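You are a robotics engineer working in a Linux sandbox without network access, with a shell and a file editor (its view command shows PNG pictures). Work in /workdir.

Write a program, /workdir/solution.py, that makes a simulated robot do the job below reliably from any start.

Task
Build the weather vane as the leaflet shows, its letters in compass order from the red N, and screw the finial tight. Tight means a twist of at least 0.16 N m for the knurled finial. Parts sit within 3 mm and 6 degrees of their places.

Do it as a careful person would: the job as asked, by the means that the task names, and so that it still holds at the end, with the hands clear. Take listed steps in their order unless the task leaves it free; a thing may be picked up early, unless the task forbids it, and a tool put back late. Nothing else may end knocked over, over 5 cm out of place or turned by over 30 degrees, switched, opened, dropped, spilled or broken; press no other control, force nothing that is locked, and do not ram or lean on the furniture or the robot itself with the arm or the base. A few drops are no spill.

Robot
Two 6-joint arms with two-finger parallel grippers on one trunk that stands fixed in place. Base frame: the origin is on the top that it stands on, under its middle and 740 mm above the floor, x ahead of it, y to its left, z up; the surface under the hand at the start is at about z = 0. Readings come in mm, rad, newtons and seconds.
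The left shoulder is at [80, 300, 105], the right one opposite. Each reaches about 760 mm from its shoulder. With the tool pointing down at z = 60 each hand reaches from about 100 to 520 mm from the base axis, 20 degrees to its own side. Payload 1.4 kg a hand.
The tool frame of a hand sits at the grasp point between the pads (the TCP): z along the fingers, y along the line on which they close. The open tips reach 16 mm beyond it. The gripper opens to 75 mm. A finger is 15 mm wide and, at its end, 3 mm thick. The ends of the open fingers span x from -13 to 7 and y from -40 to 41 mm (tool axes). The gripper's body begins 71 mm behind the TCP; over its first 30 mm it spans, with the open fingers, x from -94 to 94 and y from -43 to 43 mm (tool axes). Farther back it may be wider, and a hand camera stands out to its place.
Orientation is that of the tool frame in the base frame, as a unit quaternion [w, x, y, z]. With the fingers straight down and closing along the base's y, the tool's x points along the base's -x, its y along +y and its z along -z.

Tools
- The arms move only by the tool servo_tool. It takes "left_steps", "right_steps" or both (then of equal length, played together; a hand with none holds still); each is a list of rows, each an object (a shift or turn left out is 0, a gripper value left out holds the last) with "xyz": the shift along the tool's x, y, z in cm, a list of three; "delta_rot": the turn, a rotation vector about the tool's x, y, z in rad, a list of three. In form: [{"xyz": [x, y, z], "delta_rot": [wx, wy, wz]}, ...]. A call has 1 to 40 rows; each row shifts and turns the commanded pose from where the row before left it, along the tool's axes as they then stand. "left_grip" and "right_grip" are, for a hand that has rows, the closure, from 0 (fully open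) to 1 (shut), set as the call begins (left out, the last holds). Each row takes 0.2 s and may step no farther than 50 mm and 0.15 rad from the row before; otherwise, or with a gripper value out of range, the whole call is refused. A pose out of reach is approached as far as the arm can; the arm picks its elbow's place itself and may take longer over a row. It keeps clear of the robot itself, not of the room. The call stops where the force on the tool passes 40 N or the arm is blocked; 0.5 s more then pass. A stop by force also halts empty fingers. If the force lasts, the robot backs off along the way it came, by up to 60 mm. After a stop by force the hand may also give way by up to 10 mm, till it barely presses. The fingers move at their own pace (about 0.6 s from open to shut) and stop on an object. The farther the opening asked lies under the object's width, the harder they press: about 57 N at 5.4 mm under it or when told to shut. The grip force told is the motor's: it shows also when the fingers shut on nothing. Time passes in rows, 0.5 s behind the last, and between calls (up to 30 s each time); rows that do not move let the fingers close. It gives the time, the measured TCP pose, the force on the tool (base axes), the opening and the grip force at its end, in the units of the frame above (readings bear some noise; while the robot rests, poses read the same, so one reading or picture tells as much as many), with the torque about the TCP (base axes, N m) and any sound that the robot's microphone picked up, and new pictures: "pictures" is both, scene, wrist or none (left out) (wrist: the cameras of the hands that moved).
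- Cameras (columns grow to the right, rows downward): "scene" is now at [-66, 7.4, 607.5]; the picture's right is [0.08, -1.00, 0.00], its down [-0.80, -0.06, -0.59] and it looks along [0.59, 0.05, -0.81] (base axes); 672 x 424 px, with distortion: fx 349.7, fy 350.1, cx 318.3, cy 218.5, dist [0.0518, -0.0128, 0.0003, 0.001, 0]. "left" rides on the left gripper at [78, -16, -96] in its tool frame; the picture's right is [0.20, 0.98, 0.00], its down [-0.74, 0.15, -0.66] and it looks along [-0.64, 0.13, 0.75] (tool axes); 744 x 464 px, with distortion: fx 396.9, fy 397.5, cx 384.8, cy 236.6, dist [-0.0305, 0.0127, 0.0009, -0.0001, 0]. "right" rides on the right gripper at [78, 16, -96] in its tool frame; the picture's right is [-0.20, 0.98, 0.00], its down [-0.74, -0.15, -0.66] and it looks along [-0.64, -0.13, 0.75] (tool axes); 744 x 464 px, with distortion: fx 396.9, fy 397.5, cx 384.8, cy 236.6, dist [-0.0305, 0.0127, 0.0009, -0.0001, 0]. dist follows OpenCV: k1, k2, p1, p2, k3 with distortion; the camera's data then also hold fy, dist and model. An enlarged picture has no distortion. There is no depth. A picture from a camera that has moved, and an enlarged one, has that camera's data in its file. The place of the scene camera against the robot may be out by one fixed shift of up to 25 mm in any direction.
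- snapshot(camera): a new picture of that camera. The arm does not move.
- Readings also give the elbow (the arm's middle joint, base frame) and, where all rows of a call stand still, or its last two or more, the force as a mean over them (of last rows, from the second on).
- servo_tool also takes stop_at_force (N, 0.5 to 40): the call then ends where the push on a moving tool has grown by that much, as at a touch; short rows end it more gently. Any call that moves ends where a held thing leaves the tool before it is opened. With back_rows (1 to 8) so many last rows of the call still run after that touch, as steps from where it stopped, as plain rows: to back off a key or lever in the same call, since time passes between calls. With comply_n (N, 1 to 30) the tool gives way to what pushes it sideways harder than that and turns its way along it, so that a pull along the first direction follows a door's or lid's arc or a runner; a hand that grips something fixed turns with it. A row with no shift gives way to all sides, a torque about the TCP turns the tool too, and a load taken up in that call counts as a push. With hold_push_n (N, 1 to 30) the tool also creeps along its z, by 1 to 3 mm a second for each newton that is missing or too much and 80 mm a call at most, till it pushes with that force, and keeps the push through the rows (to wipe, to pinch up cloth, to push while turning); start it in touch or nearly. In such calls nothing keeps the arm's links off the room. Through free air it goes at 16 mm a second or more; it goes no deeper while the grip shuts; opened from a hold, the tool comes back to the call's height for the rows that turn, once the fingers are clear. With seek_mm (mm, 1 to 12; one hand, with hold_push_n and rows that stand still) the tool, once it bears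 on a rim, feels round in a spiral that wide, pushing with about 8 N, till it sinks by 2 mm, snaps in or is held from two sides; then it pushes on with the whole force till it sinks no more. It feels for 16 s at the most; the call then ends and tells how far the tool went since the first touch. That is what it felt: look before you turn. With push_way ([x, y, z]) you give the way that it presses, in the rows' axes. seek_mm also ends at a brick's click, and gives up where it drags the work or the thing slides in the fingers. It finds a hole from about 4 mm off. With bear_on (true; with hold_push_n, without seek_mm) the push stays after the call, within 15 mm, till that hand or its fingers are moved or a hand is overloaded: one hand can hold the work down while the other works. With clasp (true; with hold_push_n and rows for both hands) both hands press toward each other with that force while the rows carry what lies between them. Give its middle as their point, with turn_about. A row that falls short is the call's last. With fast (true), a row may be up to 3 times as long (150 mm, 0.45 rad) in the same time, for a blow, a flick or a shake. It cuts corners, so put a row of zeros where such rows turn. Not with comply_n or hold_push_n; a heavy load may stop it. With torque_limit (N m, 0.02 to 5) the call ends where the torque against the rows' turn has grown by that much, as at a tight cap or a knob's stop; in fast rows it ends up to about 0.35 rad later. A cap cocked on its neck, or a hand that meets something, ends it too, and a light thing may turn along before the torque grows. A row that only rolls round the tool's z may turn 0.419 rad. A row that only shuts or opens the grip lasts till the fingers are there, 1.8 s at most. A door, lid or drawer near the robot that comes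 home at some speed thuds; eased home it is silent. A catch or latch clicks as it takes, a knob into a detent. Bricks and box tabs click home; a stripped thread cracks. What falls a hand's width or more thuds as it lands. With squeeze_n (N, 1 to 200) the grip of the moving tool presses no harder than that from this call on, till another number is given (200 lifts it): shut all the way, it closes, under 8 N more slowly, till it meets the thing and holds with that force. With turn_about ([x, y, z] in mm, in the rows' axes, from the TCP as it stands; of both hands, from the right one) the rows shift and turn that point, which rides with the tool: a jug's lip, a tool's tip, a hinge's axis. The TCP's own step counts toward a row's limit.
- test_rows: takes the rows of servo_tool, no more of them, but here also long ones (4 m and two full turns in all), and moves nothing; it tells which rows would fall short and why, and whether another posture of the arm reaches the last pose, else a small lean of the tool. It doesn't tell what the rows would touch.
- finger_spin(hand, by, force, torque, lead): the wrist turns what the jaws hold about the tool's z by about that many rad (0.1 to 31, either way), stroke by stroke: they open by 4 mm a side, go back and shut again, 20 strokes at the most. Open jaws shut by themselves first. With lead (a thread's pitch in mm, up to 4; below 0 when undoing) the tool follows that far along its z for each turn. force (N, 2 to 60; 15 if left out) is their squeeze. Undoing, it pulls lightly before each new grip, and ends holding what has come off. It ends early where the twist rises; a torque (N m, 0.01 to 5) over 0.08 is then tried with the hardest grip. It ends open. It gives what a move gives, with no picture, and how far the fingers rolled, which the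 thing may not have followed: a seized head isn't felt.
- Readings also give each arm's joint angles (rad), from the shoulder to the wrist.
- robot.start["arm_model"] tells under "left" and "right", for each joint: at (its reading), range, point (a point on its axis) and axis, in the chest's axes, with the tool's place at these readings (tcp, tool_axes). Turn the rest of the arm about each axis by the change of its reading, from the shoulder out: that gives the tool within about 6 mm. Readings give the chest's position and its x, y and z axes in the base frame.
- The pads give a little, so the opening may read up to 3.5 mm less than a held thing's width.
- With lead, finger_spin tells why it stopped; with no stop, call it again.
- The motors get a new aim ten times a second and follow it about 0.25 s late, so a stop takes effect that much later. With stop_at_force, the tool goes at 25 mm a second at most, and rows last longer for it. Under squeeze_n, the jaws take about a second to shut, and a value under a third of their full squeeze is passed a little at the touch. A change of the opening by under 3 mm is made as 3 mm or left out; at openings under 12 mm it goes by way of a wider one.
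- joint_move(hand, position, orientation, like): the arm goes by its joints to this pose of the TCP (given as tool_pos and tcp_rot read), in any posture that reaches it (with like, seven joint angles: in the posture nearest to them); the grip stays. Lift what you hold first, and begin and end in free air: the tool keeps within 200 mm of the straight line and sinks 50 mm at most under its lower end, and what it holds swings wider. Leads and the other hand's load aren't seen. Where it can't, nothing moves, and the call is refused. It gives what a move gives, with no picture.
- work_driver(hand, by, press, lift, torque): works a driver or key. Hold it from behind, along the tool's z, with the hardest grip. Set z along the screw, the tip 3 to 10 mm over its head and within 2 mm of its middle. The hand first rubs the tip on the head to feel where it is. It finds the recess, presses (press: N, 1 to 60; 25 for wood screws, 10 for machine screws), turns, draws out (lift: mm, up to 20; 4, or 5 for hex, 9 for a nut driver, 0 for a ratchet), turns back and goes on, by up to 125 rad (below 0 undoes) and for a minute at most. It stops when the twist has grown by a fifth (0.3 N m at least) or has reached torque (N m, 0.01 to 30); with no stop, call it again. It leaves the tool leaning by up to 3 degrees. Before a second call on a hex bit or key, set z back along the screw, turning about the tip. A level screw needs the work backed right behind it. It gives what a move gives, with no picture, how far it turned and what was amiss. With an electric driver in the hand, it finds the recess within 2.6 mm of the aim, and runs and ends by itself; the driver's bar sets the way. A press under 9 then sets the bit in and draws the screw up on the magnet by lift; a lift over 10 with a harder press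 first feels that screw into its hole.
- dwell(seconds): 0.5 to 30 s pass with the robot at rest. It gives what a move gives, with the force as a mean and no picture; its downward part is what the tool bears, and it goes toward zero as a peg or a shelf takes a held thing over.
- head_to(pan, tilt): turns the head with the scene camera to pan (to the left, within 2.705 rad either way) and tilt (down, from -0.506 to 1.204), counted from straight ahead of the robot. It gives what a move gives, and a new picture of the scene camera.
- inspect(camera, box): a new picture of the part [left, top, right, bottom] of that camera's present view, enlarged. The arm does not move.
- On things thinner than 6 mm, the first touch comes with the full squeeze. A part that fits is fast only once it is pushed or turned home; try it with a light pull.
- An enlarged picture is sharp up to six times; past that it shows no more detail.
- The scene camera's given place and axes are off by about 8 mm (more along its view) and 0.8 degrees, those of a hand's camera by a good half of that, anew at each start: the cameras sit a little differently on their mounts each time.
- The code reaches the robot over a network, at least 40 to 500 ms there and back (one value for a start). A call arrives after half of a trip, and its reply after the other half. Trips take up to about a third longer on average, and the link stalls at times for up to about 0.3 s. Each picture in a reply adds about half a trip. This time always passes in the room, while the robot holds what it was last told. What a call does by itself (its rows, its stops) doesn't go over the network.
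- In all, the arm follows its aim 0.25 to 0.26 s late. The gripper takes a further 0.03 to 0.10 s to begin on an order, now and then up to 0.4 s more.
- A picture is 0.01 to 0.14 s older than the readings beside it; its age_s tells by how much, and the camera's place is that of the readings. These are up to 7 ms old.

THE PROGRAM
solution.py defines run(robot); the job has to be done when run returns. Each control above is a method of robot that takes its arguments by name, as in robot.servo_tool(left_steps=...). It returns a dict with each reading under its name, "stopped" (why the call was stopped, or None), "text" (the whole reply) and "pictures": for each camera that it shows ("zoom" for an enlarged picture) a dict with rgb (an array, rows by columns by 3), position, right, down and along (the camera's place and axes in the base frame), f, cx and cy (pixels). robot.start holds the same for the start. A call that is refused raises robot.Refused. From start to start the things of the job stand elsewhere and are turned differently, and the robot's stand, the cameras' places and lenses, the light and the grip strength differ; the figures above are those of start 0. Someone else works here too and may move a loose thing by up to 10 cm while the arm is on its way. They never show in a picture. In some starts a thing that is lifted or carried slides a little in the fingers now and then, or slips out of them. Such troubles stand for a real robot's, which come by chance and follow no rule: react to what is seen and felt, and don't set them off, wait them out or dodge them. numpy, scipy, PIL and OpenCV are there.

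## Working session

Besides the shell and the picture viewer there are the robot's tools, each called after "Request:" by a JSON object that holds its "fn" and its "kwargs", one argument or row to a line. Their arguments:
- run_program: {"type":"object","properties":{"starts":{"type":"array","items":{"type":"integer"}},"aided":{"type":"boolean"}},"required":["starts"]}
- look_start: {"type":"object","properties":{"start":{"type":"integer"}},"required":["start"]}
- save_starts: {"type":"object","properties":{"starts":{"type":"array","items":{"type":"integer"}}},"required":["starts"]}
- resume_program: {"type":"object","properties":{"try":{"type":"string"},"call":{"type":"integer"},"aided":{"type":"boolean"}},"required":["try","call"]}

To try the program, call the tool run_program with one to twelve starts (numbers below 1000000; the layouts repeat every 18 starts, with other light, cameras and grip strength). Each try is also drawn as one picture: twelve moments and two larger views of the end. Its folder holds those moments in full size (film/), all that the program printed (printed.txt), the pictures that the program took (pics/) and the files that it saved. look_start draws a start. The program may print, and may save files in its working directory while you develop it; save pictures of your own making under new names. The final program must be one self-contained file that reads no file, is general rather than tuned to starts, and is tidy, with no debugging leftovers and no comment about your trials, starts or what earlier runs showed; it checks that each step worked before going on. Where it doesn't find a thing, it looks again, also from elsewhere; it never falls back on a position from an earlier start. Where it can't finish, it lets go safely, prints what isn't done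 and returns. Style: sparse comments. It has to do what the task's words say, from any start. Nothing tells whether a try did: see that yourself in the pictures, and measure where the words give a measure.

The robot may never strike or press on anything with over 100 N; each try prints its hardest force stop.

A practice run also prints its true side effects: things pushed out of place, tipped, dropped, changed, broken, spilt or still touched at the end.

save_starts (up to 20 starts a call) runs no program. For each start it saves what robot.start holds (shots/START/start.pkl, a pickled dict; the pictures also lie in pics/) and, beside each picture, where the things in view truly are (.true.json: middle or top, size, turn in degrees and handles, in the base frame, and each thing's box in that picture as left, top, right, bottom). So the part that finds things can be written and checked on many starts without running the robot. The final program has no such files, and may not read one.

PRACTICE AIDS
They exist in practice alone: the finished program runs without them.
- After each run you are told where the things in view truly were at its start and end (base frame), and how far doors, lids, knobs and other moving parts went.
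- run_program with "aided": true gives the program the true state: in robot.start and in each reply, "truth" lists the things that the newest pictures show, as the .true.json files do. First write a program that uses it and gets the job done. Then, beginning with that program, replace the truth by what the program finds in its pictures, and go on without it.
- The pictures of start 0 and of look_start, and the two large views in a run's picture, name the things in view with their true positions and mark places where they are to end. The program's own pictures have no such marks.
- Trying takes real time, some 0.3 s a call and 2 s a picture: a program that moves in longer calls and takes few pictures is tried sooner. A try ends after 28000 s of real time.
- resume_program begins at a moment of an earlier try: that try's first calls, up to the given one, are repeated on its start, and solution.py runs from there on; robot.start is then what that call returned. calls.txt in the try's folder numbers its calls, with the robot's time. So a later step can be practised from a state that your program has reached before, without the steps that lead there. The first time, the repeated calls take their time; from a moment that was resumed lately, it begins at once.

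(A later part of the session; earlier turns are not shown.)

```bash
cd /workdir; cat src/j_look.py
```

```text
# ---------------------------------------------------------------- moving about and looking

NEW_POSE, NEAR_POSE, AT_REST = (6, 6, 6, 3, 3, 3), (2, 2, 2, 0.8, 0.8, 0.8), (1.4, 1.4, 1.4, 0.5, 0.5, 0.5)


def camera_turns(view, things, span):
    """Some turns of a camera, the likeliest first, that bring the outlines of things onto edges."""
    outlines = [Outline(view, t, things, int(t.solid.radius), False) for t in things]
    if sum(len(o.P) for o in outlines) < 20:
        return []
    u, normal, weight = (np.concatenate([getattr(o, name) for o in outlines]) for name in ('u', 'normal', 'weight'))
    rays = np.c_[u - view.centre, np.full(len(u), view.f)]
    sectors = np.round(heading(normal) / (PI / 8)).astype(int) % 8
    maps = view.edge_maps(4)
    swings = np.linspace(-span, span, 2 * int(span / 0.01) + 1)
    turns = np.stack(grid(swings, swings, swings[::2]), 1)
    scores = []
    for R in np.array_split(Rot.from_rotvec(turns).as_matrix(), len(swings)):
        x, y = np.clip((view.pixels(rays @ R) + 0.5) / 4, 0, view.size // 4 - 1).astype(int).T
        scores.append(weight @ maps[sectors[:, None], y, x])
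    scores, found = np.concatenate(scores) * (1 - 0.1 * (turns ** 2).sum(1) / span ** 2), []
    for _ in range(6):
        found.append(turns[scores.argmax()])
        scores[np.linalg.norm(turns - found[-1], axis=1) < 2 * DEG] = 0
    return found


def rocked(kind, angles):
    """Turns of a part about its own axes, by some degrees either way, that leave most of its edges near their places."""
    return [turning(rot(axis * angle * DEG), kind.solid.P.mean(0)) for angle in angles for axis in (EY, -EY, EX, -EX, EZ, -EZ)]


class Observer:
    def __init__(self, rig, bench):
        self.rig, self.bench, self.arms = rig, bench, rig.arms

    def travel(self, arm, goal, opening=None, clear=True):
        """Takes an arm to a posture; the other arm is parked first if it is in the way."""
        bench, width, load = self.bench, opening or arm.opening, arm.load()
        self.rig.aim = arm, goal
        shared, alone = (bench.obstacles(arm, alone=a).of_arm(arm.hand, goal[None], width, load)[0] for a in (False, True))
        if alone < -2 or arm.margin(goal) < 0.01:
            raise Trouble(f'the {arm.hand} arm has no room where it has to go')
        path = find_path(arm, goal, bench.obstacles(arm), width, load) if shared >= min(alone, 15) else None
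        if path is None and clear:
            self.park(self.arms[OTHER[arm.hand]], False)
            return self.travel(arm, goal, opening, False)
        if path is None:
            raise Trouble(f'the {arm.hand} arm finds no free way')
        arm.follow(path[1:], 170, learn=0.5, **arm.jaws(opening))

    def arrive(self, arm, T, away, opening=None):
        """Takes a hand to T and locates it. Where that is narrow, it first stops short, along the vector away, and locates it there."""
        Q = ik(arm.hand, shifted(T, np.arange(4)[:, None] * 20 * away))
        room = self.bench.obstacles(arm, alone=True).of_arm(arm.hand, Q, opening or arm.opening, arm.load())
        k = np.argmax(np.minimum(room, 16) - np.arange(4) - 50 * (arm.margin(Q) < 0.05))
        self.rig.aim = arm, Q[0]
        if room[0] < -2 or arm.margin(Q[0]) < 0.01:
            raise Trouble(f'the {arm.hand} arm has no room where it has to go')
        self.travel(arm, Q[k], opening)
        if k:
            self.locate(arm)
            arm.come(T, -20 * k * away, 60)
        return self.locate(arm)

    def park(self, arm, clear=True):
        if norm(arm.q - PARK[arm.hand]) > 0.15:
            self.travel(arm, PARK[arm.hand], clear=clear)

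    def calibrate_camera(self, arm):
        """Finds where a hand's camera sits against its fingers."""
        pairs = []
        for opening in (25, OPEN):
            arm.grip(opening)
            tips = [(x, y * (opening / 2 + 8), z) for x in (-25, 7) for y in (-1, 1) for z in (-20, 16)]
            view = self.rig.look(arm.hand, apply(arm.frame.T, tips), 10)
            view.blockers = []
            pairs += [(view, Frame(finger.T, arm.frame, solid=finger.solid)) for finger in arm.fingers]
        fit = Fit([], [], search=10, pairs=pairs, loose={arm.mount: (4, 4, 4, 0.4, 0.4, 0.4)})
        note('mount', arm.hand, fit.support(), arm.mount.T[:3, 3])  #dbg

    def calibrate_arm(self, arm):
        """Learns an arm's reading error from postures high over the large things."""
        large = [t for t in self.bench.things if t.kind.colour in ('green', 'wood')]
        for thing in sorted(large, key=lambda t: -SIDE[arm.hand] * t.T[1, 3]):
            Q, _, cost = self.posts(arm, thing.T[:3, 3], (380, 440, 500), (36, 46, 56))
            if np.isfinite(cost.min()):
                self.travel(arm, Q[cost.argmin()])
                view, seen = self.locate(arm)
                if seen and thing.kind is CUP_RACK:
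                    self.check_rack(arm, view, thing, seen)
        self.park(arm)

    def check_rack(self, arm, view, rack, seen):
        """Finds which way round the cup rack stands."""
        start, found = rack.T, []
        for turn in (0, PI):
            rack.T = start @ pose(R=rz(turn))
            fit = Fit([view, self.bench.sight.view], list({rack, *seen}), 0, WIDE_REACHES, 300, others=self.bench.things, loose={rack: FLAT, arm.frame: NEW_POSE})
            found.append((fit.support(rack), rack.T, arm.frame.T))
            fit.undo()
        note('rack', [f[0] for f in found])  #dbg
        _, rack.T, arm.frame.T = max(found, key=lambda f: f[0])
        arm.learn()

    def locate(self, arm):
        """Finds a hand's true pose from the known things that its camera sees; gives the view and those things."""
        view = self.rig.enlarge(arm.hand, vec(0, 0), self.rig.size(arm.hand))
        dump(self, [arm], [view], [], {}, 0, ())  #dbg
        return view, self.locate_in(arm, view)

    def locate_in(self, arm, view):
        eye, start = view.frame.world(), arm.frame.T
        near = [t for t in self.bench.things if t.kind is not LEAFLET and all(t is not a.held for a in self.arms.values())
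                and view.inside(view.project(t.balls()[:, :3])).mean() > 0.05 and norm(t.middle() - eye[:3, 3]) < 700]
        best = 0, start, []
        for turn in camera_turns(view, near, (5 if arm.fixes else 10) * DEG):
            arm.frame.T = turning(rot(eye[:3, :3] @ turn), eye[:3, 3]) @ start
            arm.frame.expect(start, NEW_POSE if arm.fixes else 2 * vec(*NEW_POSE))
            fit = Fit([view], near, search=18, reaches=(9, 7, 5, 3.5, 2.5, 1.8), most=110, others=[arm.held] * bool(arm.held))
            sure = [t for t in near if fit.support(t) > 0.5]
            bounds = (9, 3.5 * DEG) if len(sure) < 2 else (12 + len(sure), (3.5 + 0.4 * len(sure)) * DEG)
            likely = any(max(np.divide(apart(T, arm.frame.T), bounds)) < 1 for T in (start, fk(arm.hand, arm.read + arm.bias)))
            if (likely or len(sure) > 1 and not arm.fixes) and sum(map(fit.seen, sure)) > 150 and fit.crosswise(*sure) > 18:
                best = max(best, (fit.support(), arm.frame.T, sure), key=lambda b: b[0])
            if best[0] > 0.65:
                break
        note('locate', arm.hand, best[0], len(near), len(best[2]), vec(*apart(start, best[1])) / (1, DEG))  #dbg
        arm.frame.T = best[1] if best[0] > 0.5 else start
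        show('locate', [view], near)  #dbg
        if best[0] > 0.5:
            arm.learn()
        arm.update()
        return best[2] if best[0] > 0.5 else []

    def views_of(self, arms, P, spare):
        return [self.rig.look(camera, P, spare) for camera in ['scene'] + [arm.hand for arm in arms]]

    def measure(self, arms, views, bodies, loose, search=3.0, context=()):
        """Fits bodies and hands to views from the scene camera and the cameras of some arms, the working one first."""
        dump(self, arms, views, bodies, loose, search, context)  #dbg
        pairs = list(context) + [(view, body) for view in views for body in bodies]
        pairs += [(view, finger) for view in views for finger in arms[0].fingers if view.frame is not arms[0].mount]
        others = [t for t in self.bench.things if t not in bodies]
        loose = {**{arm.frame: AT_REST for arm in arms}, arms[0].frame: NEAR_POSE, **loose}
        fit = Fit([], bodies, search, (3.5, 2.5, 1.6, 1.0, 0.7) if search > 4 else (2.0, 1.3, 0.9, 0.7), 240, pairs, others, loose)
        note('measure', [(b.kind.name[:6], [f'{fit.support(b, view=v):.2f}/{fit.seen(b, view=v):.0f}' for v in views]) for b in bodies],  #dbg
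             [np.r_[f.T[:3, 3] - T[:3, 3], apart(f.T, T)[1] / DEG] for f, T in fit.before.items()])  #dbg
        show('measure', views, bodies + arms[0].fingers)  #dbg
        return fit

    def posts(self, arm, target, distances, rises):
        """Postures, the present one first, from which a hand's camera would face a point; the camera's poses; their costs."""
        distance, azimuth, rise = grid(distances, np.arange(-2.2, 2.21, 0.2) + heading(target - BASE[arm.hand]), vec(*rises) * DEG)
        R = tool_rot(azimuth, 62 * DEG - rise)
        sight = (rz(azimuth) @ ry(rise))[..., 0]
        Q = ik(arm.hand, pose(target - sight * distance[:, None] - R @ arm.mount.T[:3, 3], R))
        Q = np.vstack([arm.q, Q[arm.margin(Q) > 0.17]])
        eyes = fk(arm.hand, Q) @ arm.mount.T
        ray = target - eyes[:, :3, 3]
        fit = (unit(ray) * (fk(arm.hand, Q)[:, :3, :3] @ ry(-28 * DEG) @ EZ)).sum(1) > 0.992
        obstacles = self.bench.obstacles(arm, alone=True, extra=self.bench.swept([CUP, FISH, *LETTERS]))
        fit[fit] = obstacles.of_arm(arm.hand, Q[fit], OPEN) > 24
        cost = np.linalg.norm(ray, axis=1) / 250 + 2 * (unit(ray) @ unit(target - self.rig.scene.world()[:3, 3])) ** 2
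        return Q, eyes[:, :3, 3], np.where(fit, cost + arm.shyness(fk(arm.hand, Q)), np.inf)

    def hidden_share(self, eyes, P, blockers):
        """For each eye, the share of some points that is hidden by solids at their poses."""
        shares = np.zeros(len(eyes))
        for k, eye in enumerate(eyes):
            shares[k] = np.any([solid.hides(apply(inv(T), eye), apply(inv(T), P), grow=1) for solid, T in blockers] + [0 * P[:, 0]], 0).mean()
        return shares

    def look_out(self, P, distances, part=None):
        """Takes a free hand to where its camera sees some points well; gives the arm and its view of the table."""
        options, target = [], P.mean(0)
        blockers = [(t.solid, t.world()) for t in self.bench.things if t is not part and norm(t.middle() - target) < t.solid.radius + 120]
        for arm in [a for a in self.arms.values() if a.held is None]:
            Q, eyes, cost = self.posts(arm, target, distances, (30, 42, 54, 66))
            live = np.argsort(cost)[:min(50, np.isfinite(cost).sum())]
            cost[live] += 5 * self.hidden_share(eyes[live], P, blockers)
            if part and part.kind is FISH:
                cost[live] += 4 - 4 * abs(unit(eyes[live] - target) @ part.T[:3, 1])
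            options += [(cost[k], arm, Q[k]) for k in live]
        if not options:
            return None, None
        _, arm, q = min(options, key=lambda o: o[0])
        self.travel(arm, q, OPEN)
        return arm, Sight(self.locate(arm)[0], self.bench.wall)

    def examine(self, part):
        """Looks at a loose part from close by and takes the pose that fits this and the scene camera's picture best."""
        bench, kind = self.bench, part.kind
        part.checked, seen = True, Thing(kind, part.T)
        arm, close = self.look_out(apply(part.T, core_of(kind)[::3]), (180, 220, 270, 330), part)
        if arm is None:
            return
        others = [t for t in bench.things if t is not part and (t.parent or norm(t.middle() - part.middle()) < t.solid.radius + 160)]
        sights, starts = [close, bench.sight][:2 - part.disturbed], [part.T]
        frees = [sight.free(kind.colour, others, BASES) for sight in sights]
        for sight, free in zip(sights, frees):
            around = free & sight.mask(np.r_[part.middle(), kind.solid.radius / 2 + 20][None])
            for seed in sight.seeds(around, 8.0, 1):
                starts += [t.T for leaning in (False, True) for _, t in sight.best(kind, seed, free, others, leaning)[:3]]

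        def rated(T):
            thing = Thing(kind, T)
            fit = Fit([s.view for s in sights], [thing], 14, WIDE_REACHES[1:], 200, others=others, loose={thing: (10, 10, 8, 10, 10, 10), arm.frame: AT_REST})
            ratings = []
            for sight, free, outline in zip(sights, frees, fit.outlines):
                thing.quality = sight.quality(outline, others)
                ratings.append(sight.rate(thing, free, others))
            result = np.average(ratings, weights=(2, 1)[:len(sights)]), thing.T, arm.frame.T
            fit.undo()
            return result

        found = [rated(T) for T in starts]
        for _ in range(2):
            rating, T, _ = max(found, key=lambda f: f[0])
            found += [rated(T @ S) for S in rocked(kind, (13, 28))] if 0.25 < rating < 0.62 else []
        part.quality, T, arm.frame.T = max(found, key=lambda f: f[0])
        note('examine', kind.name, [f[0] for f in found], vec(*apart(part.T, T)) / (1, DEG), T[:3, 3], T[2, :3])  #dbg
        part.T = T
        show('examine', [s.view for s in sights], [part])  #dbg
        if part.quality < 0.4:
            bench.things.remove(part)
            bench.ghosts = bench.ghosts[-2:] + [seen]
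            raise Trouble(f'the {kind.name} is not where it was seen')
        arm.learn()
        if kind is FISH:
            self.right_way_up(arm, part)

    def right_way_up(self, arm, fish):
        """The fish's eye is above its middle line."""
        view = self.rig.look(arm.hand, apply(fish.T, [(x, 0, z) for x in (-70, -20) for z in (-5, 31)]), 6)
        flipped = fish.T @ pose((0, 0, 26), rx(PI))
        patch = np.stack(grid(np.arange(-8, 8.1, 0.5), [0], np.arange(-5, 5.1, 0.5)), 1) + (-36, 0, 13)
        u = view.project(apply(fish.T, patch)).astype(np.float32)
        light = cv2.remap(view.smooth[..., 0], u[:, :1], u[:, 1:], cv2.INTER_LINEAR)[:, 0]
        dark = light < 0.6 * np.median(light)
        note('eye', dark.sum(), patch[dark].mean(0) if dark.any() else '')  #dbg
        show('eye', [view], [fish])  #dbg
        if dark.sum() > 6 and patch[dark, 2].mean() < 12:
            fish.T = flipped

    def look_around(self):
        """Searches the table with the hands' cameras till all parts are known."""
        bench = self.bench
        behind = bench.sight.view.on_level(bench.sight.view.project(apply(bench.foot.T, (0, 0, 100))), 0)
        for spot in [behind, bench.foot.T[:3, 3]] + [vec(x, y, 0) for x in (480, 230) for y in (0, 260, -260, 450, -450)]:
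            if not bench.missing(PARTS):
                return
            arm, sight = self.look_out(spot + ring(50, 5, 8), (280, 340, 400))
            if arm:
                known = list(bench.things)
                bench.hunt(sight)
                for thing in bench.things:
                    thing.disturbed |= thing not in known
                show('around', [sight.view], bench.things)  #dbg
```

```bash
cd /workdir; cat src/f_rig.py; cat src/e_fit.py
```

```text
# ---------------------------------------------------------------- driving the robot

class Trouble(Exception):
    """A step did not work out."""


class Stopped(Trouble):
    """A move ended early."""


STILL = [{'xyz': [0, 0, 0]}]
FRICTION = vec(9, 20, 22, 23, 15, 13) / 1000
SIDE_STEP = vec(10, 12, 14, 20, 20, 20) / 1000
OPEN = 75.0
LINKS = [Solid([lathe([(r, -r), (r, length + r * 0.8)], 10)], step=200) for r, length in ((50, UPPER), (50, FORE), (42, WRIST), (45, 55))]


def camera_pose(picture):
    U, _, V = np.linalg.svd(np.c_[picture['right'], picture['down'], picture['along']])
    return pose(picture['position'], U @ V)


def frame_along(a, b):
    z = unit(b - a)
    x = unit(np.cross(z, (0.3, 0.5, 0.81)))
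    return pose(a, np.c_[x, np.cross(z, x), z])


class Arm:
    """One arm. Postures given to it are true ones; it allows for its own reading error and for joint friction."""

    def __init__(self, rig, hand):
        self.rig, self.hand = rig, hand
        self.frame = Frame(pose())
        self.fingers = [Frame(pose(), self.frame, solid=FINGERS[s]) for s in (1, -1)]
        self.body = Frame(pose(), self.frame, solid=BODIES[hand])
        self.links = [Frame(pose(), solid=s) for s in LINKS]
        self.fixes, self.bias = [], np.zeros(6)
        self.mishaps, self.held, self.width, self.fumbles = [], None, 0.0, 0
        self.lag, self.way = {1: FRICTION.copy(), -1: -FRICTION}, np.zeros(6)
        self.update()
        self.order = self.read.copy()
        self.mount = Frame(inv(fk(hand, self.read)) @ camera_pose(rig.robot.start['pictures'][hand]), self.frame)

    def update(self):
        reply, hand, s = self.rig.reply, self.hand, SIDE[self.hand]
        a = reply[hand + '_joint angles']
        T = fk(hand, vec(-s * a[0], a[1], a[3], a[4], -s * (a[5] - PI / 2), -s * a[6]))
        self.read = ik(hand, pose(reply[hand + '_tool_pos'], T[:3, :3]))
        self.opening = float(reply[hand + '_gripper_width'])
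        self.q = self.read + self.error(self.read)
        shoulder, elbow, wrist, H, self.frame.T = arm_points(hand, self.q)
        self.frame.expect(self.frame.T, None)
        for finger, side in zip(self.fingers, (1, -1)):
            finger.T = pose((0, side * self.opening / 2, 0))
        joints = [shoulder, elbow, wrist, H[:3, 3], apply(H, (-55, 0, 0))]
        for link, a, b in zip(self.links, joints, joints[1:]):
            link.T = frame_along(a, b)

    def error(self, q):
        """True minus read joint angles: a bias, and what it left over at the nearest postures where the truth was seen."""
        if not self.fixes:
            return np.zeros_like(q)
        at, true = map(np.array, zip(*self.fixes))
        w = 1 / (((q[..., None, :] - at) ** 2).sum(-1) + 1e-3) ** 2
        rest = w @ offset(fk(self.hand, at + self.bias), true) / (w.sum(-1, keepdims=True) + 1)
        T = fk(self.hand, q + self.bias)
        return ik(self.hand, pose(T[..., :3, 3] + rest[..., :3], Rot.from_rotvec(rest[..., 3:]).as_matrix() @ T[..., :3, :3])) - q

    def learn(self):
        """Takes the fitted pose of the hand as the true one."""
        bounds = {0: (28, 11 * DEG), 1: (20, 7 * DEG)}
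        if all(max(np.divide(apart(fk(self.hand, self.read + k * self.bias), self.frame.T), bound)) > 1 for k, bound in bounds.items()):
            self.update()
            raise Trouble(f'the {self.hand} hand seems too far from its readings')
        self.fixes = [fix for fix in self.fixes if norm(fix[0] - self.read) > 0.3] + [(self.read, self.frame.T)]
        trust = vec(8, 8, 8, 0.012, 0.012, 0.012)
        A = np.vstack([(offset(fk(self.hand, q), fk(self.hand, q + 1e-4 * np.eye(6))) / 1e-4 / trust).T for q, _ in self.fixes])
        misses = np.concatenate([offset(fk(self.hand, q), T) / trust for q, T in self.fixes])
        self.bias = np.linalg.solve(A.T @ A + np.eye(6) / (2 * DEG) ** 2, A.T @ misses)
        self.update()

    def margin(self, Q):
        return joint_margin(Q - self.bias)

    def orders(self, path, speed):
        """Joint orders, one a row, that lead through the true postures of path."""
        path = np.array(path)
        path = np.vstack([self.read, path - self.error(path - self.error(path))])
        dense = np.vstack([path[:1]] + [joint_line(a, b, 3.0)[1:] for a, b in zip(path, path[1:])])
        T = fk(self.hand, dense)
        steps = np.maximum(np.linalg.norm(np.diff(T[:, :3, 3], axis=0), axis=1), 230 * np.linalg.norm(np.diff(dense, axis=0), axis=1))
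        along = np.r_[0, np.cumsum(steps + 1e-6)]
        n = int(along[-1] / (0.2 * speed) * 1.2) + 2
        pace = np.minimum(np.minimum(np.arange(1, n + 1) / 2, np.arange(n, 0, -1) / 3.5), 1)
        at = np.r_[0, np.cumsum(pace)] / pace.sum() * along[-1]
        Q = np.array([np.interp(at, along, column) for column in dense.T]).T
        out, mark = [], Q[0]
        for k in range(1, n + 1):
            ahead = Q[min(n, k + 1)] - mark
            moving = abs(ahead) > 0.003
            self.way = np.where(moving, np.sign(ahead), self.way)
            mark = np.where(moving, Q[k], mark)
            out.append(Q[k] + np.where(self.way > 0, self.lag[1], np.where(self.way < 0, self.lag[-1], 0)))
        return out, Q

    def rows(self, orders):
        """Rows that take the commanded pose through joint orders, within the limits of a row, each with the order it ends at."""
        rows = []
        for start, end in zip([self.order, *orders], orders):
            for count in itertools.count(2):
                Q = np.linspace(start, end, count)
                T = fk(self.hand, Q)
                if np.max([np.divide(apart(A, B), (48, 0.145)) for A, B in zip(T, T[1:])]) <= 1:
                    break
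            rows += [({'xyz': (d[:3, 3] / 10).round(9).tolist(), 'delta_rot': rotvec(d[:3, :3]).round(9).tolist()}, q)
                     for d, q in zip(inv(T[:-1]) @ T[1:], Q[1:])]
        return rows

    def send(self, orders, **options):
        rows = self.rows(in_range(orders))
        for k in range(0, len(rows), 40):
            steps, ends = zip(*rows[k:k + 40])
            try:
                reply = self.rig.call('servo_tool', **{self.hand + '_steps': list(steps)}, **options)
                why = reply['stopped'] or 'out of reach' in reply['text'] and 'it is out of reach'
            except self.rig.robot.Refused as refusal:
                why = str(refusal)
            self.order = ends[-1]
            if why or abs(self.order - self.read).max() > 0.17:
                note('STOP', why, self.order, self.read, self.rig.reply[self.hand + '_wrist_torque'], [l for l in self.rig.reply['text'].split('\n') if 'reach' in l or 'short' in l])  #dbg
                if 'torque_limit' in options:
                    self.rig.call('servo_tool', **{self.hand + '_steps': STILL}, **self.jaws(self.width + 2 * PLAY))
                self.way = np.zeros(6)
                if not self.sync(in_range(self.read)) and why:
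                    self.order = in_range(self.read)
                raise Stopped(f'the {self.hand} arm did not get where it was sent: {why or "it was held back"}')

    def follow(self, path, speed=160.0, learn=0.0, **options):
        """With learn, so much of how far the joints then trail their orders is taken for friction from now on."""
        self.rig.aim = self, path[-1]
        orders, Q = self.orders(path, speed)
        self.send(orders, **options)
        sure = abs(Q - Q[-1]).max(0) > 0.006
        note('move', self.hand, (self.read - Q[-1]) * 1000, (self.order - self.read) * 1000, self.way, fk(self.hand, self.read)[:3, 3] - fk(self.hand, Q[-1])[:3, 3])  #dbg
        if learn and abs(self.order - self.read).max() > 0.07:
            note('RESYNC', self.hand, (self.order - self.read) * 1000, self.read)  #dbg
            self.way = np.zeros(6)
            self.sync(in_range(self.read))
        for way, lag in self.lag.items():
            lag += learn * np.clip(self.order - self.read - lag, -0.015, 0.015) * (sure & (self.way == way))
            lag[:] = way * np.clip(way * lag, -0.012, 0.045)

    def line(self, *poses):
        """Postures along straight lines from where the hand is through poses."""
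        poses = (self.frame.T,) + poses
        steps = [between(A, B, int(max(np.divide(apart(A, B), (8, 0.04)))) + 1)[1:] for A, B in zip(poses, poses[1:])]
        return ik(self.hand, np.concatenate(steps))

    def come(self, T, way_in, speed=45.0):
        """Arrives at T along the vector way_in, after a side step that gives each joint's friction a known sense."""
        path = ik(self.hand, between(shifted(T, -way_in), T, 4))
        moves = path[-1] - path[0]
        sense = np.where(abs(moves) > 0.003, np.sign(moves), vec(1, 1, 1, -1, 1, 1))
        self.follow([path[0] - sense * np.maximum(0, SIDE_STEP - abs(moves)), *path], speed, learn=1.0)

    def go_on(self, T):
        """Carries the last move on to T, with the joints' friction as it stands."""
        self.send(self.order + np.linspace(0, 1, 4)[1:, None] * (ik(self.hand, T) - self.q))

    def shake_to(self, T, force):
        """Rocks each joint through its friction about a pose, so that a part that bears on a chamfer can follow it."""
        change = ik(self.hand, T) - self.q
        middle, half = (self.lag[1] + self.lag[-1]) / 2, (self.lag[1] - self.lag[-1]) / 2
        swings = np.sin(np.arange(1, 19)[:, None] * vec(0.7, 0.9, 1.1, 0.8, 1.0, 0.6)) * 1.3 * self.way
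        self.way = np.where(change > 0, 1, -1)
        self.send(self.read + change + middle + half * np.vstack([force * swings.clip(-1, 1), self.way]))

    def sync(self, order):
        """Makes the commanded pose a known one, if the robot will."""
        T = fk(self.hand, order)
        x, y, z, w = Rot.from_matrix(T[:3, :3]).as_quat().tolist()
        try:
            self.rig.call('joint_move', hand=self.hand, position=T[:3, 3].tolist(), orientation=[w, x, y, z],
                          like=[float(a) for a in self.rig.reply[self.hand + '_joint angles']])
        except self.rig.robot.Refused:
            note('sync refused')  #dbg
            return False
        self.order = order
        return True

    def take(self, part, T, width):
        part.T, part.parent, self.held, self.width, self.fumbles = T, self.frame, part, width, 0

    def shut_past(self, width):
        return self.opening < 0.96 * width - 3.5

    def shyness(self, T):
        """A cost for tool poses like those at which something has gone wrong."""
        cost = np.zeros(T.shape[:-2])
        for M in self.mishaps:
            cost += 4 * np.exp(-((T[..., :3, :3] - M[:3, :3]) ** 2).sum((-1, -2)) / 0.3 - ((T[..., :3, 3] - M[:3, 3]) ** 2).sum(-1) / 70 ** 2)
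        return cost

    def load(self):
        return None if self.held is None else np.c_[apply(self.held.T, self.held.kind.balls[:, :3]), self.held.kind.balls[:, 3]]

    def balls(self, Q=None):
        centres, radii = arm_balls(self.hand, self.q[None] if Q is None else Q)
        return np.c_[centres.reshape(-1, 3), np.tile(radii, len(centres))]

    def jaws(self, opening, squeeze=200.0):
        return {} if opening is None else {self.hand + '_grip': float(np.clip(1 - opening / OPEN, 0, 1)), 'squeeze_n': squeeze}

    def grip(self, opening, squeeze=200.0):
        self.send([self.order] * (1 if opening else 3), **self.jaws(opening, squeeze))


class Rig:
    """The robot's arms and cameras."""

    def __init__(self, robot):
        self.robot, self.reply = robot, robot.start
        self.arms = {hand: Arm(self, hand) for hand in SIDE}
        self.aim = self.arms['left'], self.arms['left'].q
        self.lenses = {name: dict(robot.start['pictures'][name]) for name in ('scene', 'left', 'right')}
        self.head = Frame(camera_pose(self.lenses['scene']))
        self.scene = Frame(pose(), self.head)

    def call(self, tool, **arguments):
        reply = getattr(self.robot, tool)(**arguments)
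        if 'left_tool_pos' in reply:
            self.reply = reply
            for arm in self.arms.values():
                arm.update()
        return reply

    def turn_head(self, pan, tilt):
        self.head.T = camera_pose(self.call('head_to', pan=pan, tilt=tilt)['pictures']['scene'])

    def frame_of(self, camera):
        return self.scene if camera == 'scene' else self.arms[camera].mount

    def pixels(self, camera, P):
        """Where points of the world fall in a camera's plain picture."""
        lens, C = self.lenses[camera], apply(inv(self.frame_of(camera).world()), P)
        x = C[..., :2] / np.maximum(C[..., 2:], 10.0)
        r2 = np.minimum((x * x).sum(-1, keepdims=True), 2.0)
        return x * (1 + lens['dist'][0] * r2 + lens['dist'][1] * r2 ** 2) * lens['f'] + (lens['cx'], lens['cy'])

    def size(self, camera):
        return vec(*self.lenses[camera]['rgb'].shape[1::-1])

    def enlarge(self, camera, middle, half):
        """The view of a box about a pixel, at least half pixels wide and high to either side."""
        size = self.size(camera)
        half = size * np.clip((half / size).max(), 1 / 12, 0.5)
        middle = np.clip(middle, half, size - half)
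        picture = self.call('inspect', camera=camera, box=[int(round(x)) for x in (*(middle - half), *(middle + half))])['pictures']['zoom']
        blockers = []
        for hand, arm in self.arms.items():
            blockers += [(f, 1.0) for f in arm.fingers] if hand == camera else [(f, 2.0) for f in arm.fingers + [arm.body] + arm.links]
        return View(picture['rgb'], picture['f'], (picture['cx'], picture['cy']), self.frame_of(camera), blockers)

    def look(self, camera, P, spare):
        """The view that just takes in points, with some mm to spare."""
        u = np.clip(self.pixels(camera, P), 0, self.size(camera))
        distance = np.linalg.norm(P - self.frame_of(camera).world()[:3, 3], axis=1).min()
        return self.enlarge(camera, (u.min(0) + u.max(0)) / 2, np.ptp(u, axis=0) / 2 + spare / distance * self.lenses[camera]['f'])


# ---------------------------------------------------------------- fitting solids to pictures

CONTRAST = 0.4


class Frame:
    """A pose relative to a parent. With sigma (mm, then degrees; the parent's axes) a fit may move it."""

    def __init__(self, T, parent=None, sigma=None, solid=None):
        self.T, self.parent, self.solid = T, parent, solid
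        self.expect(T, sigma)

    def expect(self, T, sigma):
        self.mean = T
        self.sigma = None if sigma is None else np.r_[sigma[:3], np.radians(sigma[3:])]

    def chain(self):
        return [self] + (self.parent.chain() if self.parent else [])

    def world(self):
        return self.parent.world() @ self.T if self.parent else self.T


class View:
    """An undistorted picture, the frame of its camera, and the things that may block its sight."""

    def __init__(self, rgb, f, centre, frame, blockers=(), inner=0.5):
        self.rgb, self.f, self.centre, self.frame = rgb, f, np.asarray(centre, float), frame
        self.blockers, self.inner = list(blockers), inner
        self.size = vec(rgb.shape[1], rgb.shape[0])
        self.smooth = cv2.GaussianBlur(rgb.astype(np.float32), (0, 0), 0.8)
        fine = np.linalg.norm(np.diff(self.smooth[::4], axis=1), axis=2)
        self.floor = max(1.2, 2.5 * float(np.median(fine)))
        self.maps = {}

    def pixels(self, C):
        return C[..., :2] / np.maximum(C[..., 2:], 1.0) * self.f + self.centre

    def project(self, P):
        return self.pixels(apply(inv(self.frame.world()), P))

    def ray(self, u):
        T = self.frame.world()
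        return T[:3, 3], unit(np.insert((np.asarray(u) - self.centre) / self.f, 2, 1.0, -1)) @ T[:3, :3].T

    def on_level(self, u, z):
        o, d = self.ray(u)
        return o + d * (z - o[2]) / d[..., 2:]

    def inside(self, u, border=3):
        return ((u >= border) & (u < self.size - border)).all(-1)

    def edge_maps(self, scale):
        """Edge strength in eight directions, shrunk by scale and spread by a pixel."""
        if scale not in self.maps:
            small = cv2.resize(self.smooth, None, fx=1 / scale, fy=1 / scale, interpolation=cv2.INTER_AREA)
            gx, gy = cv2.Sobel(small, cv2.CV_32F, 1, 0) / 8, cv2.Sobel(small, cv2.CV_32F, 0, 1) / 8
            xx, xy, yy = (gx * gx).sum(2), (gx * gy).sum(2), (gy * gy).sum(2)
            g = np.sqrt(xx + yy)
            angle = 0.5 * np.arctan2(2 * xy, xx - yy)
            ridge = np.clip(g / (cv2.GaussianBlur(g, (0, 0), 2.0) + 0.5 * self.floor) - 0.7, 0, 1)
            strength = ridge * g / (g + 1.5 * self.floor)
            maps = [cv2.GaussianBlur(cv2.dilate(strength * np.cos(angle - k * PI / 8) ** 8, np.ones((2, 2))),
                                     (0, 0), 0.7) for k in range(8)]
            self.maps[scale] = np.stack(maps).astype(np.float32)
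        return self.maps[scale]

    def tone_map(self, tone, scale):
        if (tone, scale) not in self.maps:
            small = cv2.resize(self.smooth, None, fx=1 / scale, fy=1 / scale, interpolation=cv2.INTER_AREA)
            self.maps[tone, scale] = cv2.dilate(np.log(small + 8) @ np.float32(tone), np.ones((3, 3)))[None]
        return self.maps[tone, scale]


def patches(maps, layer, cells, reach):
    """The values of layered maps within reach of some cells."""
    _, h, w = maps.shape
    c, d = np.round(cells).astype(int), np.arange(-reach, reach + 1)
    x, y = np.clip(c[:, :1] + d, 0, w - 1), np.clip(c[:, 1:] + d, 0, h - 1)
    return maps.ravel()[(layer * h + y)[:, :, None] * w + x[:, None, :]]


class Outline:
    """The edge points of one body that one view can see."""

    def __init__(self, view, body, others=(), most=500, self_hiding=True):
        solid, W, cam = body.solid, body.world(), view.frame.world()
        M = inv(cam) @ W
        eye = inv(M)[:3, 3]
        i, rim = solid.edges_from(eye)
        C = apply(M, solid.P[i])
        u = view.pixels(C)
        t = view.pixels(C + solid.tangent[i] @ M[:3, :3].T * 0.1) - u
        span = np.linalg.norm(t, axis=1) * np.maximum(C[:, 2], 1.0) / view.f * 10
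        k = np.nonzero(view.inside(u) & (C[:, 2] > 20) & (span > 0.3))[0]
        share = max(1.0, len(k) / most)
        k = k[(np.arange(int(len(k) / share)) * share).astype(int)]
        self.whole = float((solid.length[i[k]] * span[k]).sum()) * share
        if self_hiding and len(k):
            k = k[~solid.hides(eye, solid.P[i[k]], solid.owner[i[k]])]
        for other, grow in [(b, 0.2) for b in others if b is not body] + view.blockers:
            if len(k) and other is not body:
                O = inv(other.world())
                k = k[~other.solid.hides(apply(O, cam[:3, 3]), apply(O @ W, solid.P[i[k]]), grow=grow)]
        self.view, self.body = view, body
        self.P, self.u, self.rim = solid.P[i[k]], u[k], rim[k]
        t = t[k] / np.linalg.norm(t[k], axis=1)[:, None]
        self.normal = np.c_[-t[:, 1], t[:, 0]]
        outward = view.pixels(C[k] + (solid.na + solid.nb)[i[k]] @ M[:3, :3].T * 0.1) - self.u
        self.normal[(outward * self.normal).sum(1) < 0] *= -1
        self.mm = C[k, 2] / view.f
        self.weight = solid.length[i[k]] * span[k] * share * np.where(self.rim, 1.0, view.inner)
        self.shift = np.zeros(2)

    def scores(self, scale, reach):
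        """How well the outline lies on edges, for every shift of up to reach cells either way."""
        sectors = np.round(heading(self.normal) / (PI / 8)).astype(int) % 8
        found = patches(self.view.edge_maps(scale), sectors[:, None], (self.u + 0.5) / scale, reach)
        return np.tensordot(self.weight.astype(np.float32), found, 1)

    def contrasts(self, scale, reach):
        """How well the body's colour stands out inside the outline, for every shift of up to reach cells either way."""
        cells = (self.view.project(apply(self.body.world(), self.P[self.rim])) + 0.5) / scale - 0.5
        step = (self.normal * np.maximum(3.0 / self.mm / scale, 2.0)[:, None])[self.rim]
        inner, outer = (patches(self.view.tone_map(self.body.solid.tone, scale), 0, cells + side * step, reach) for side in (-1, 1))
        return np.tensordot(self.weight[self.rim].astype(np.float32), np.clip(inner - outer, -0.5, 1), 1)

    def match(self, reach_mm):
        """Finds for each point the likeliest edge along its normal."""
        view, n = self.view, self.normal
        if not len(n):
            self.target, self.found = np.zeros(0), np.zeros(0)
            return
        reach = max(2.0, reach_mm / float(np.median(self.mm)))
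        s = np.arange(-math.ceil(reach) - 2, math.ceil(reach) + 3, dtype=np.float32)
        t = np.c_[n[:, 1], -n[:, 0]]
        line = (self.u + self.shift)[:, None] + n[:, None] * s[:, None]

        def colours(side):
            grid = (line + t[:, None] * side).astype(np.float32)
            return cv2.remap(view.smooth, grid[..., 0], grid[..., 1], cv2.INTER_LINEAR, borderMode=cv2.BORDER_REPLICATE)

        a, b, c = colours(-1.5), colours(0.0), colours(1.5)
        mean = (a + b + c) / 3
        g = np.linalg.norm(mean[:, 2:] - mean[:, :-2], axis=2) / 2
        across = np.linalg.norm(a - c, axis=2)[:, 2:-2] / 3
        lo, mid, hi = g[:, :-2], g[:, 1:-1], g[:, 2:]
        peak = (mid >= lo) & (mid > hi) & (mid > view.floor) & (across < 0.55 * mid + 0.3 * view.floor)
        worth = peak * mid / (mid + 4 * view.floor) * np.exp(-(s[2:-2] / reach) ** 2)
        r, j = np.arange(len(n)), worth.argmax(1)
        lo, mid, hi = lo[r, j], mid[r, j], hi[r, j]
        fine = np.clip(0.5 * (lo - hi) / np.minimum(lo - 2 * mid + hi, -1e-6), -0.5, 0.5)
        self.target = ((self.u + self.shift) * n).sum(1) + s[2:-2][j] + fine
        self.found = peak[r, j] * mid / (mid + 1.5 * view.floor)

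    def misses(self):
        """Distances (mm) from the matched edges, with the points and their gradients in the world."""
        cam = self.view.frame.world()
        X = apply(self.body.world(), self.P)
        C = apply(inv(cam), X)
        r = ((self.view.pixels(C) * self.normal).sum(1) - self.target) * self.mm
        g = np.c_[self.normal, -(self.normal * C[:, :2]).sum(1) / C[:, 2]]
        return r, X, g @ cam[:3, :3].T

    def support(self):
        """The share of the outline that lies on an edge."""
        if not len(self.P):
            return 0.0
        r = self.misses()[0]
        good = (self.found > 0) * np.exp(-(r / (0.3 + 0.9 * self.mm)) ** 4)
        return float((good * self.weight).sum() / self.weight.sum())


class Fit:
    """Moves the free frames till the edges of the bodies lie on the edges in the views."""

    def __init__(self, views, bodies, search=0.0, reaches=(2.5, 1.8, 1.2, 0.8, 0.6), most=500, pairs=None, others=(), loose=None):
        self.before = {frame: frame.T for frame in loose or {}}
        for frame in self.before:
            frame.expect(frame.T, loose[frame])
        self.pairs = pairs or [(v, b) for v in views for b in bodies]
        frames = [f for v, b in self.pairs for f in v.frame.chain() + b.chain() if f.sigma is not None]
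        self.frames = list(dict.fromkeys(frames))
        for k, reach in enumerate(reaches):
            self.outlines = [Outline(v, b, list(bodies) + list(others), most) for v, b in self.pairs]
            if k == 0 and search:
                self.find_shifts(search)
            for o in self.outlines:
                o.match(reach)
            if k == 0 and search:
                self.step(None)
            for _ in range(3):
                self.step(reach)
        for frame in self.before:
            frame.expect(frame.T, None)

    def undo(self):
        for frame, T in self.before.items():
            frame.T = T

    def find_shifts(self, search):
        """Bodies that can only move together against a camera are looked for together."""
        groups = {}
        for o in self.outlines:
            if len(o.P) > 5:
                apart = set(o.view.frame.chain()) ^ set(o.body.chain())
                loose = frozenset(f for f in apart if f.sigma is not None and f.sigma[:3].max() > 1.5)
                if loose:
                    groups.setdefault((o.view, loose), []).append(o)
        for group in groups.values():
            mm = float(np.median(np.concatenate([o.mm for o in group])))
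            scale = int(np.clip(round(max(0.55, search / 25) / mm), 1, 6))
            reach = max(2, int(search / mm / scale))
            d = np.arange(-reach, reach + 1)
            total = sum(o.scores(scale, reach) + CONTRAST * o.contrasts(scale, reach) for o in group)
            total *= 1 - 0.12 * (d ** 2 + d[:, None] ** 2) / reach ** 2
            y, x = np.unravel_index(total.argmax(), total.shape)
            for o in group:
                o.shift = vec(d[x], d[y]) * scale

    def step(self, reach):
        n = 6 * len(self.frames)
        H, b = np.zeros((n, n)), np.zeros(n)
        worlds = [f.world() for f in self.frames]
        for o in self.outlines:
            if not len(o.P):
                continue
            r, X, g = o.misses()
            w = o.weight * o.found / 12.0 / (0.1 ** 2 + (0.35 * o.mm) ** 2)
            if reach:
                w = w / (1 + (r / (0.25 * reach + 0.4 * o.mm)) ** 2) ** 2
            J = np.zeros((len(r), n))
            for k, (f, W) in enumerate(zip(self.frames, worlds)):
                sign = (f in o.body.chain()) - (f in o.view.frame.chain())
                if sign:
                    J[:, 6 * k:6 * k + 3] = sign * g @ W[:3, :3]
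                    J[:, 6 * k + 3:6 * k + 6] = sign * np.cross(X - W[:3, 3], g) @ W[:3, :3]
            H += J.T @ (J * w[:, None])
            b += J.T @ (w * r)
        for k, f in enumerate(self.frames):
            A = np.kron(np.eye(2), f.T[:3, :3]) / f.sigma[:, None]
            H[6 * k:6 * k + 6, 6 * k:6 * k + 6] += A.T @ A
            b[6 * k:6 * k + 6] += A.T @ (offset(f.mean, f.T) / f.sigma)
        if n:
            d = -np.linalg.solve(H, b)
            for k, f in enumerate(self.frames):
                f.T = f.T @ pose(d[6 * k:6 * k + 3], rot(d[6 * k + 3:6 * k + 6]))

    def chosen(self, bodies, view):
        return [o for o in self.outlines if (not bodies or o.body in bodies) and view in (None, o.view)]

    def support(self, *bodies, view=None):
        """The share of the outlines, of some bodies or of all, that lies on edges."""
        return sum(o.support() * o.weight.sum() for o in self.chosen(bodies, view)) / max(self.seen(*bodies, view=view), 1e-9)

    def contrast(self, *bodies, view=None):
        return sum(o.contrasts(2, 0).item() for o in self.chosen(bodies, view)) / max(self.seen(*bodies, view=view), 1e-9)

    def crosswise(self, *bodies):
        """Length (mm) of outline that runs across the main direction of the rest."""
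        return np.linalg.eigvalsh(sum(o.normal.T @ (o.normal * o.weight[:, None]) for o in self.chosen(bodies, None)))[0]

    def seen(self, *bodies, view=None):
        """Length (mm) of outline in sight."""
        return sum(o.weight.sum() for o in self.chosen(bodies, view))
```

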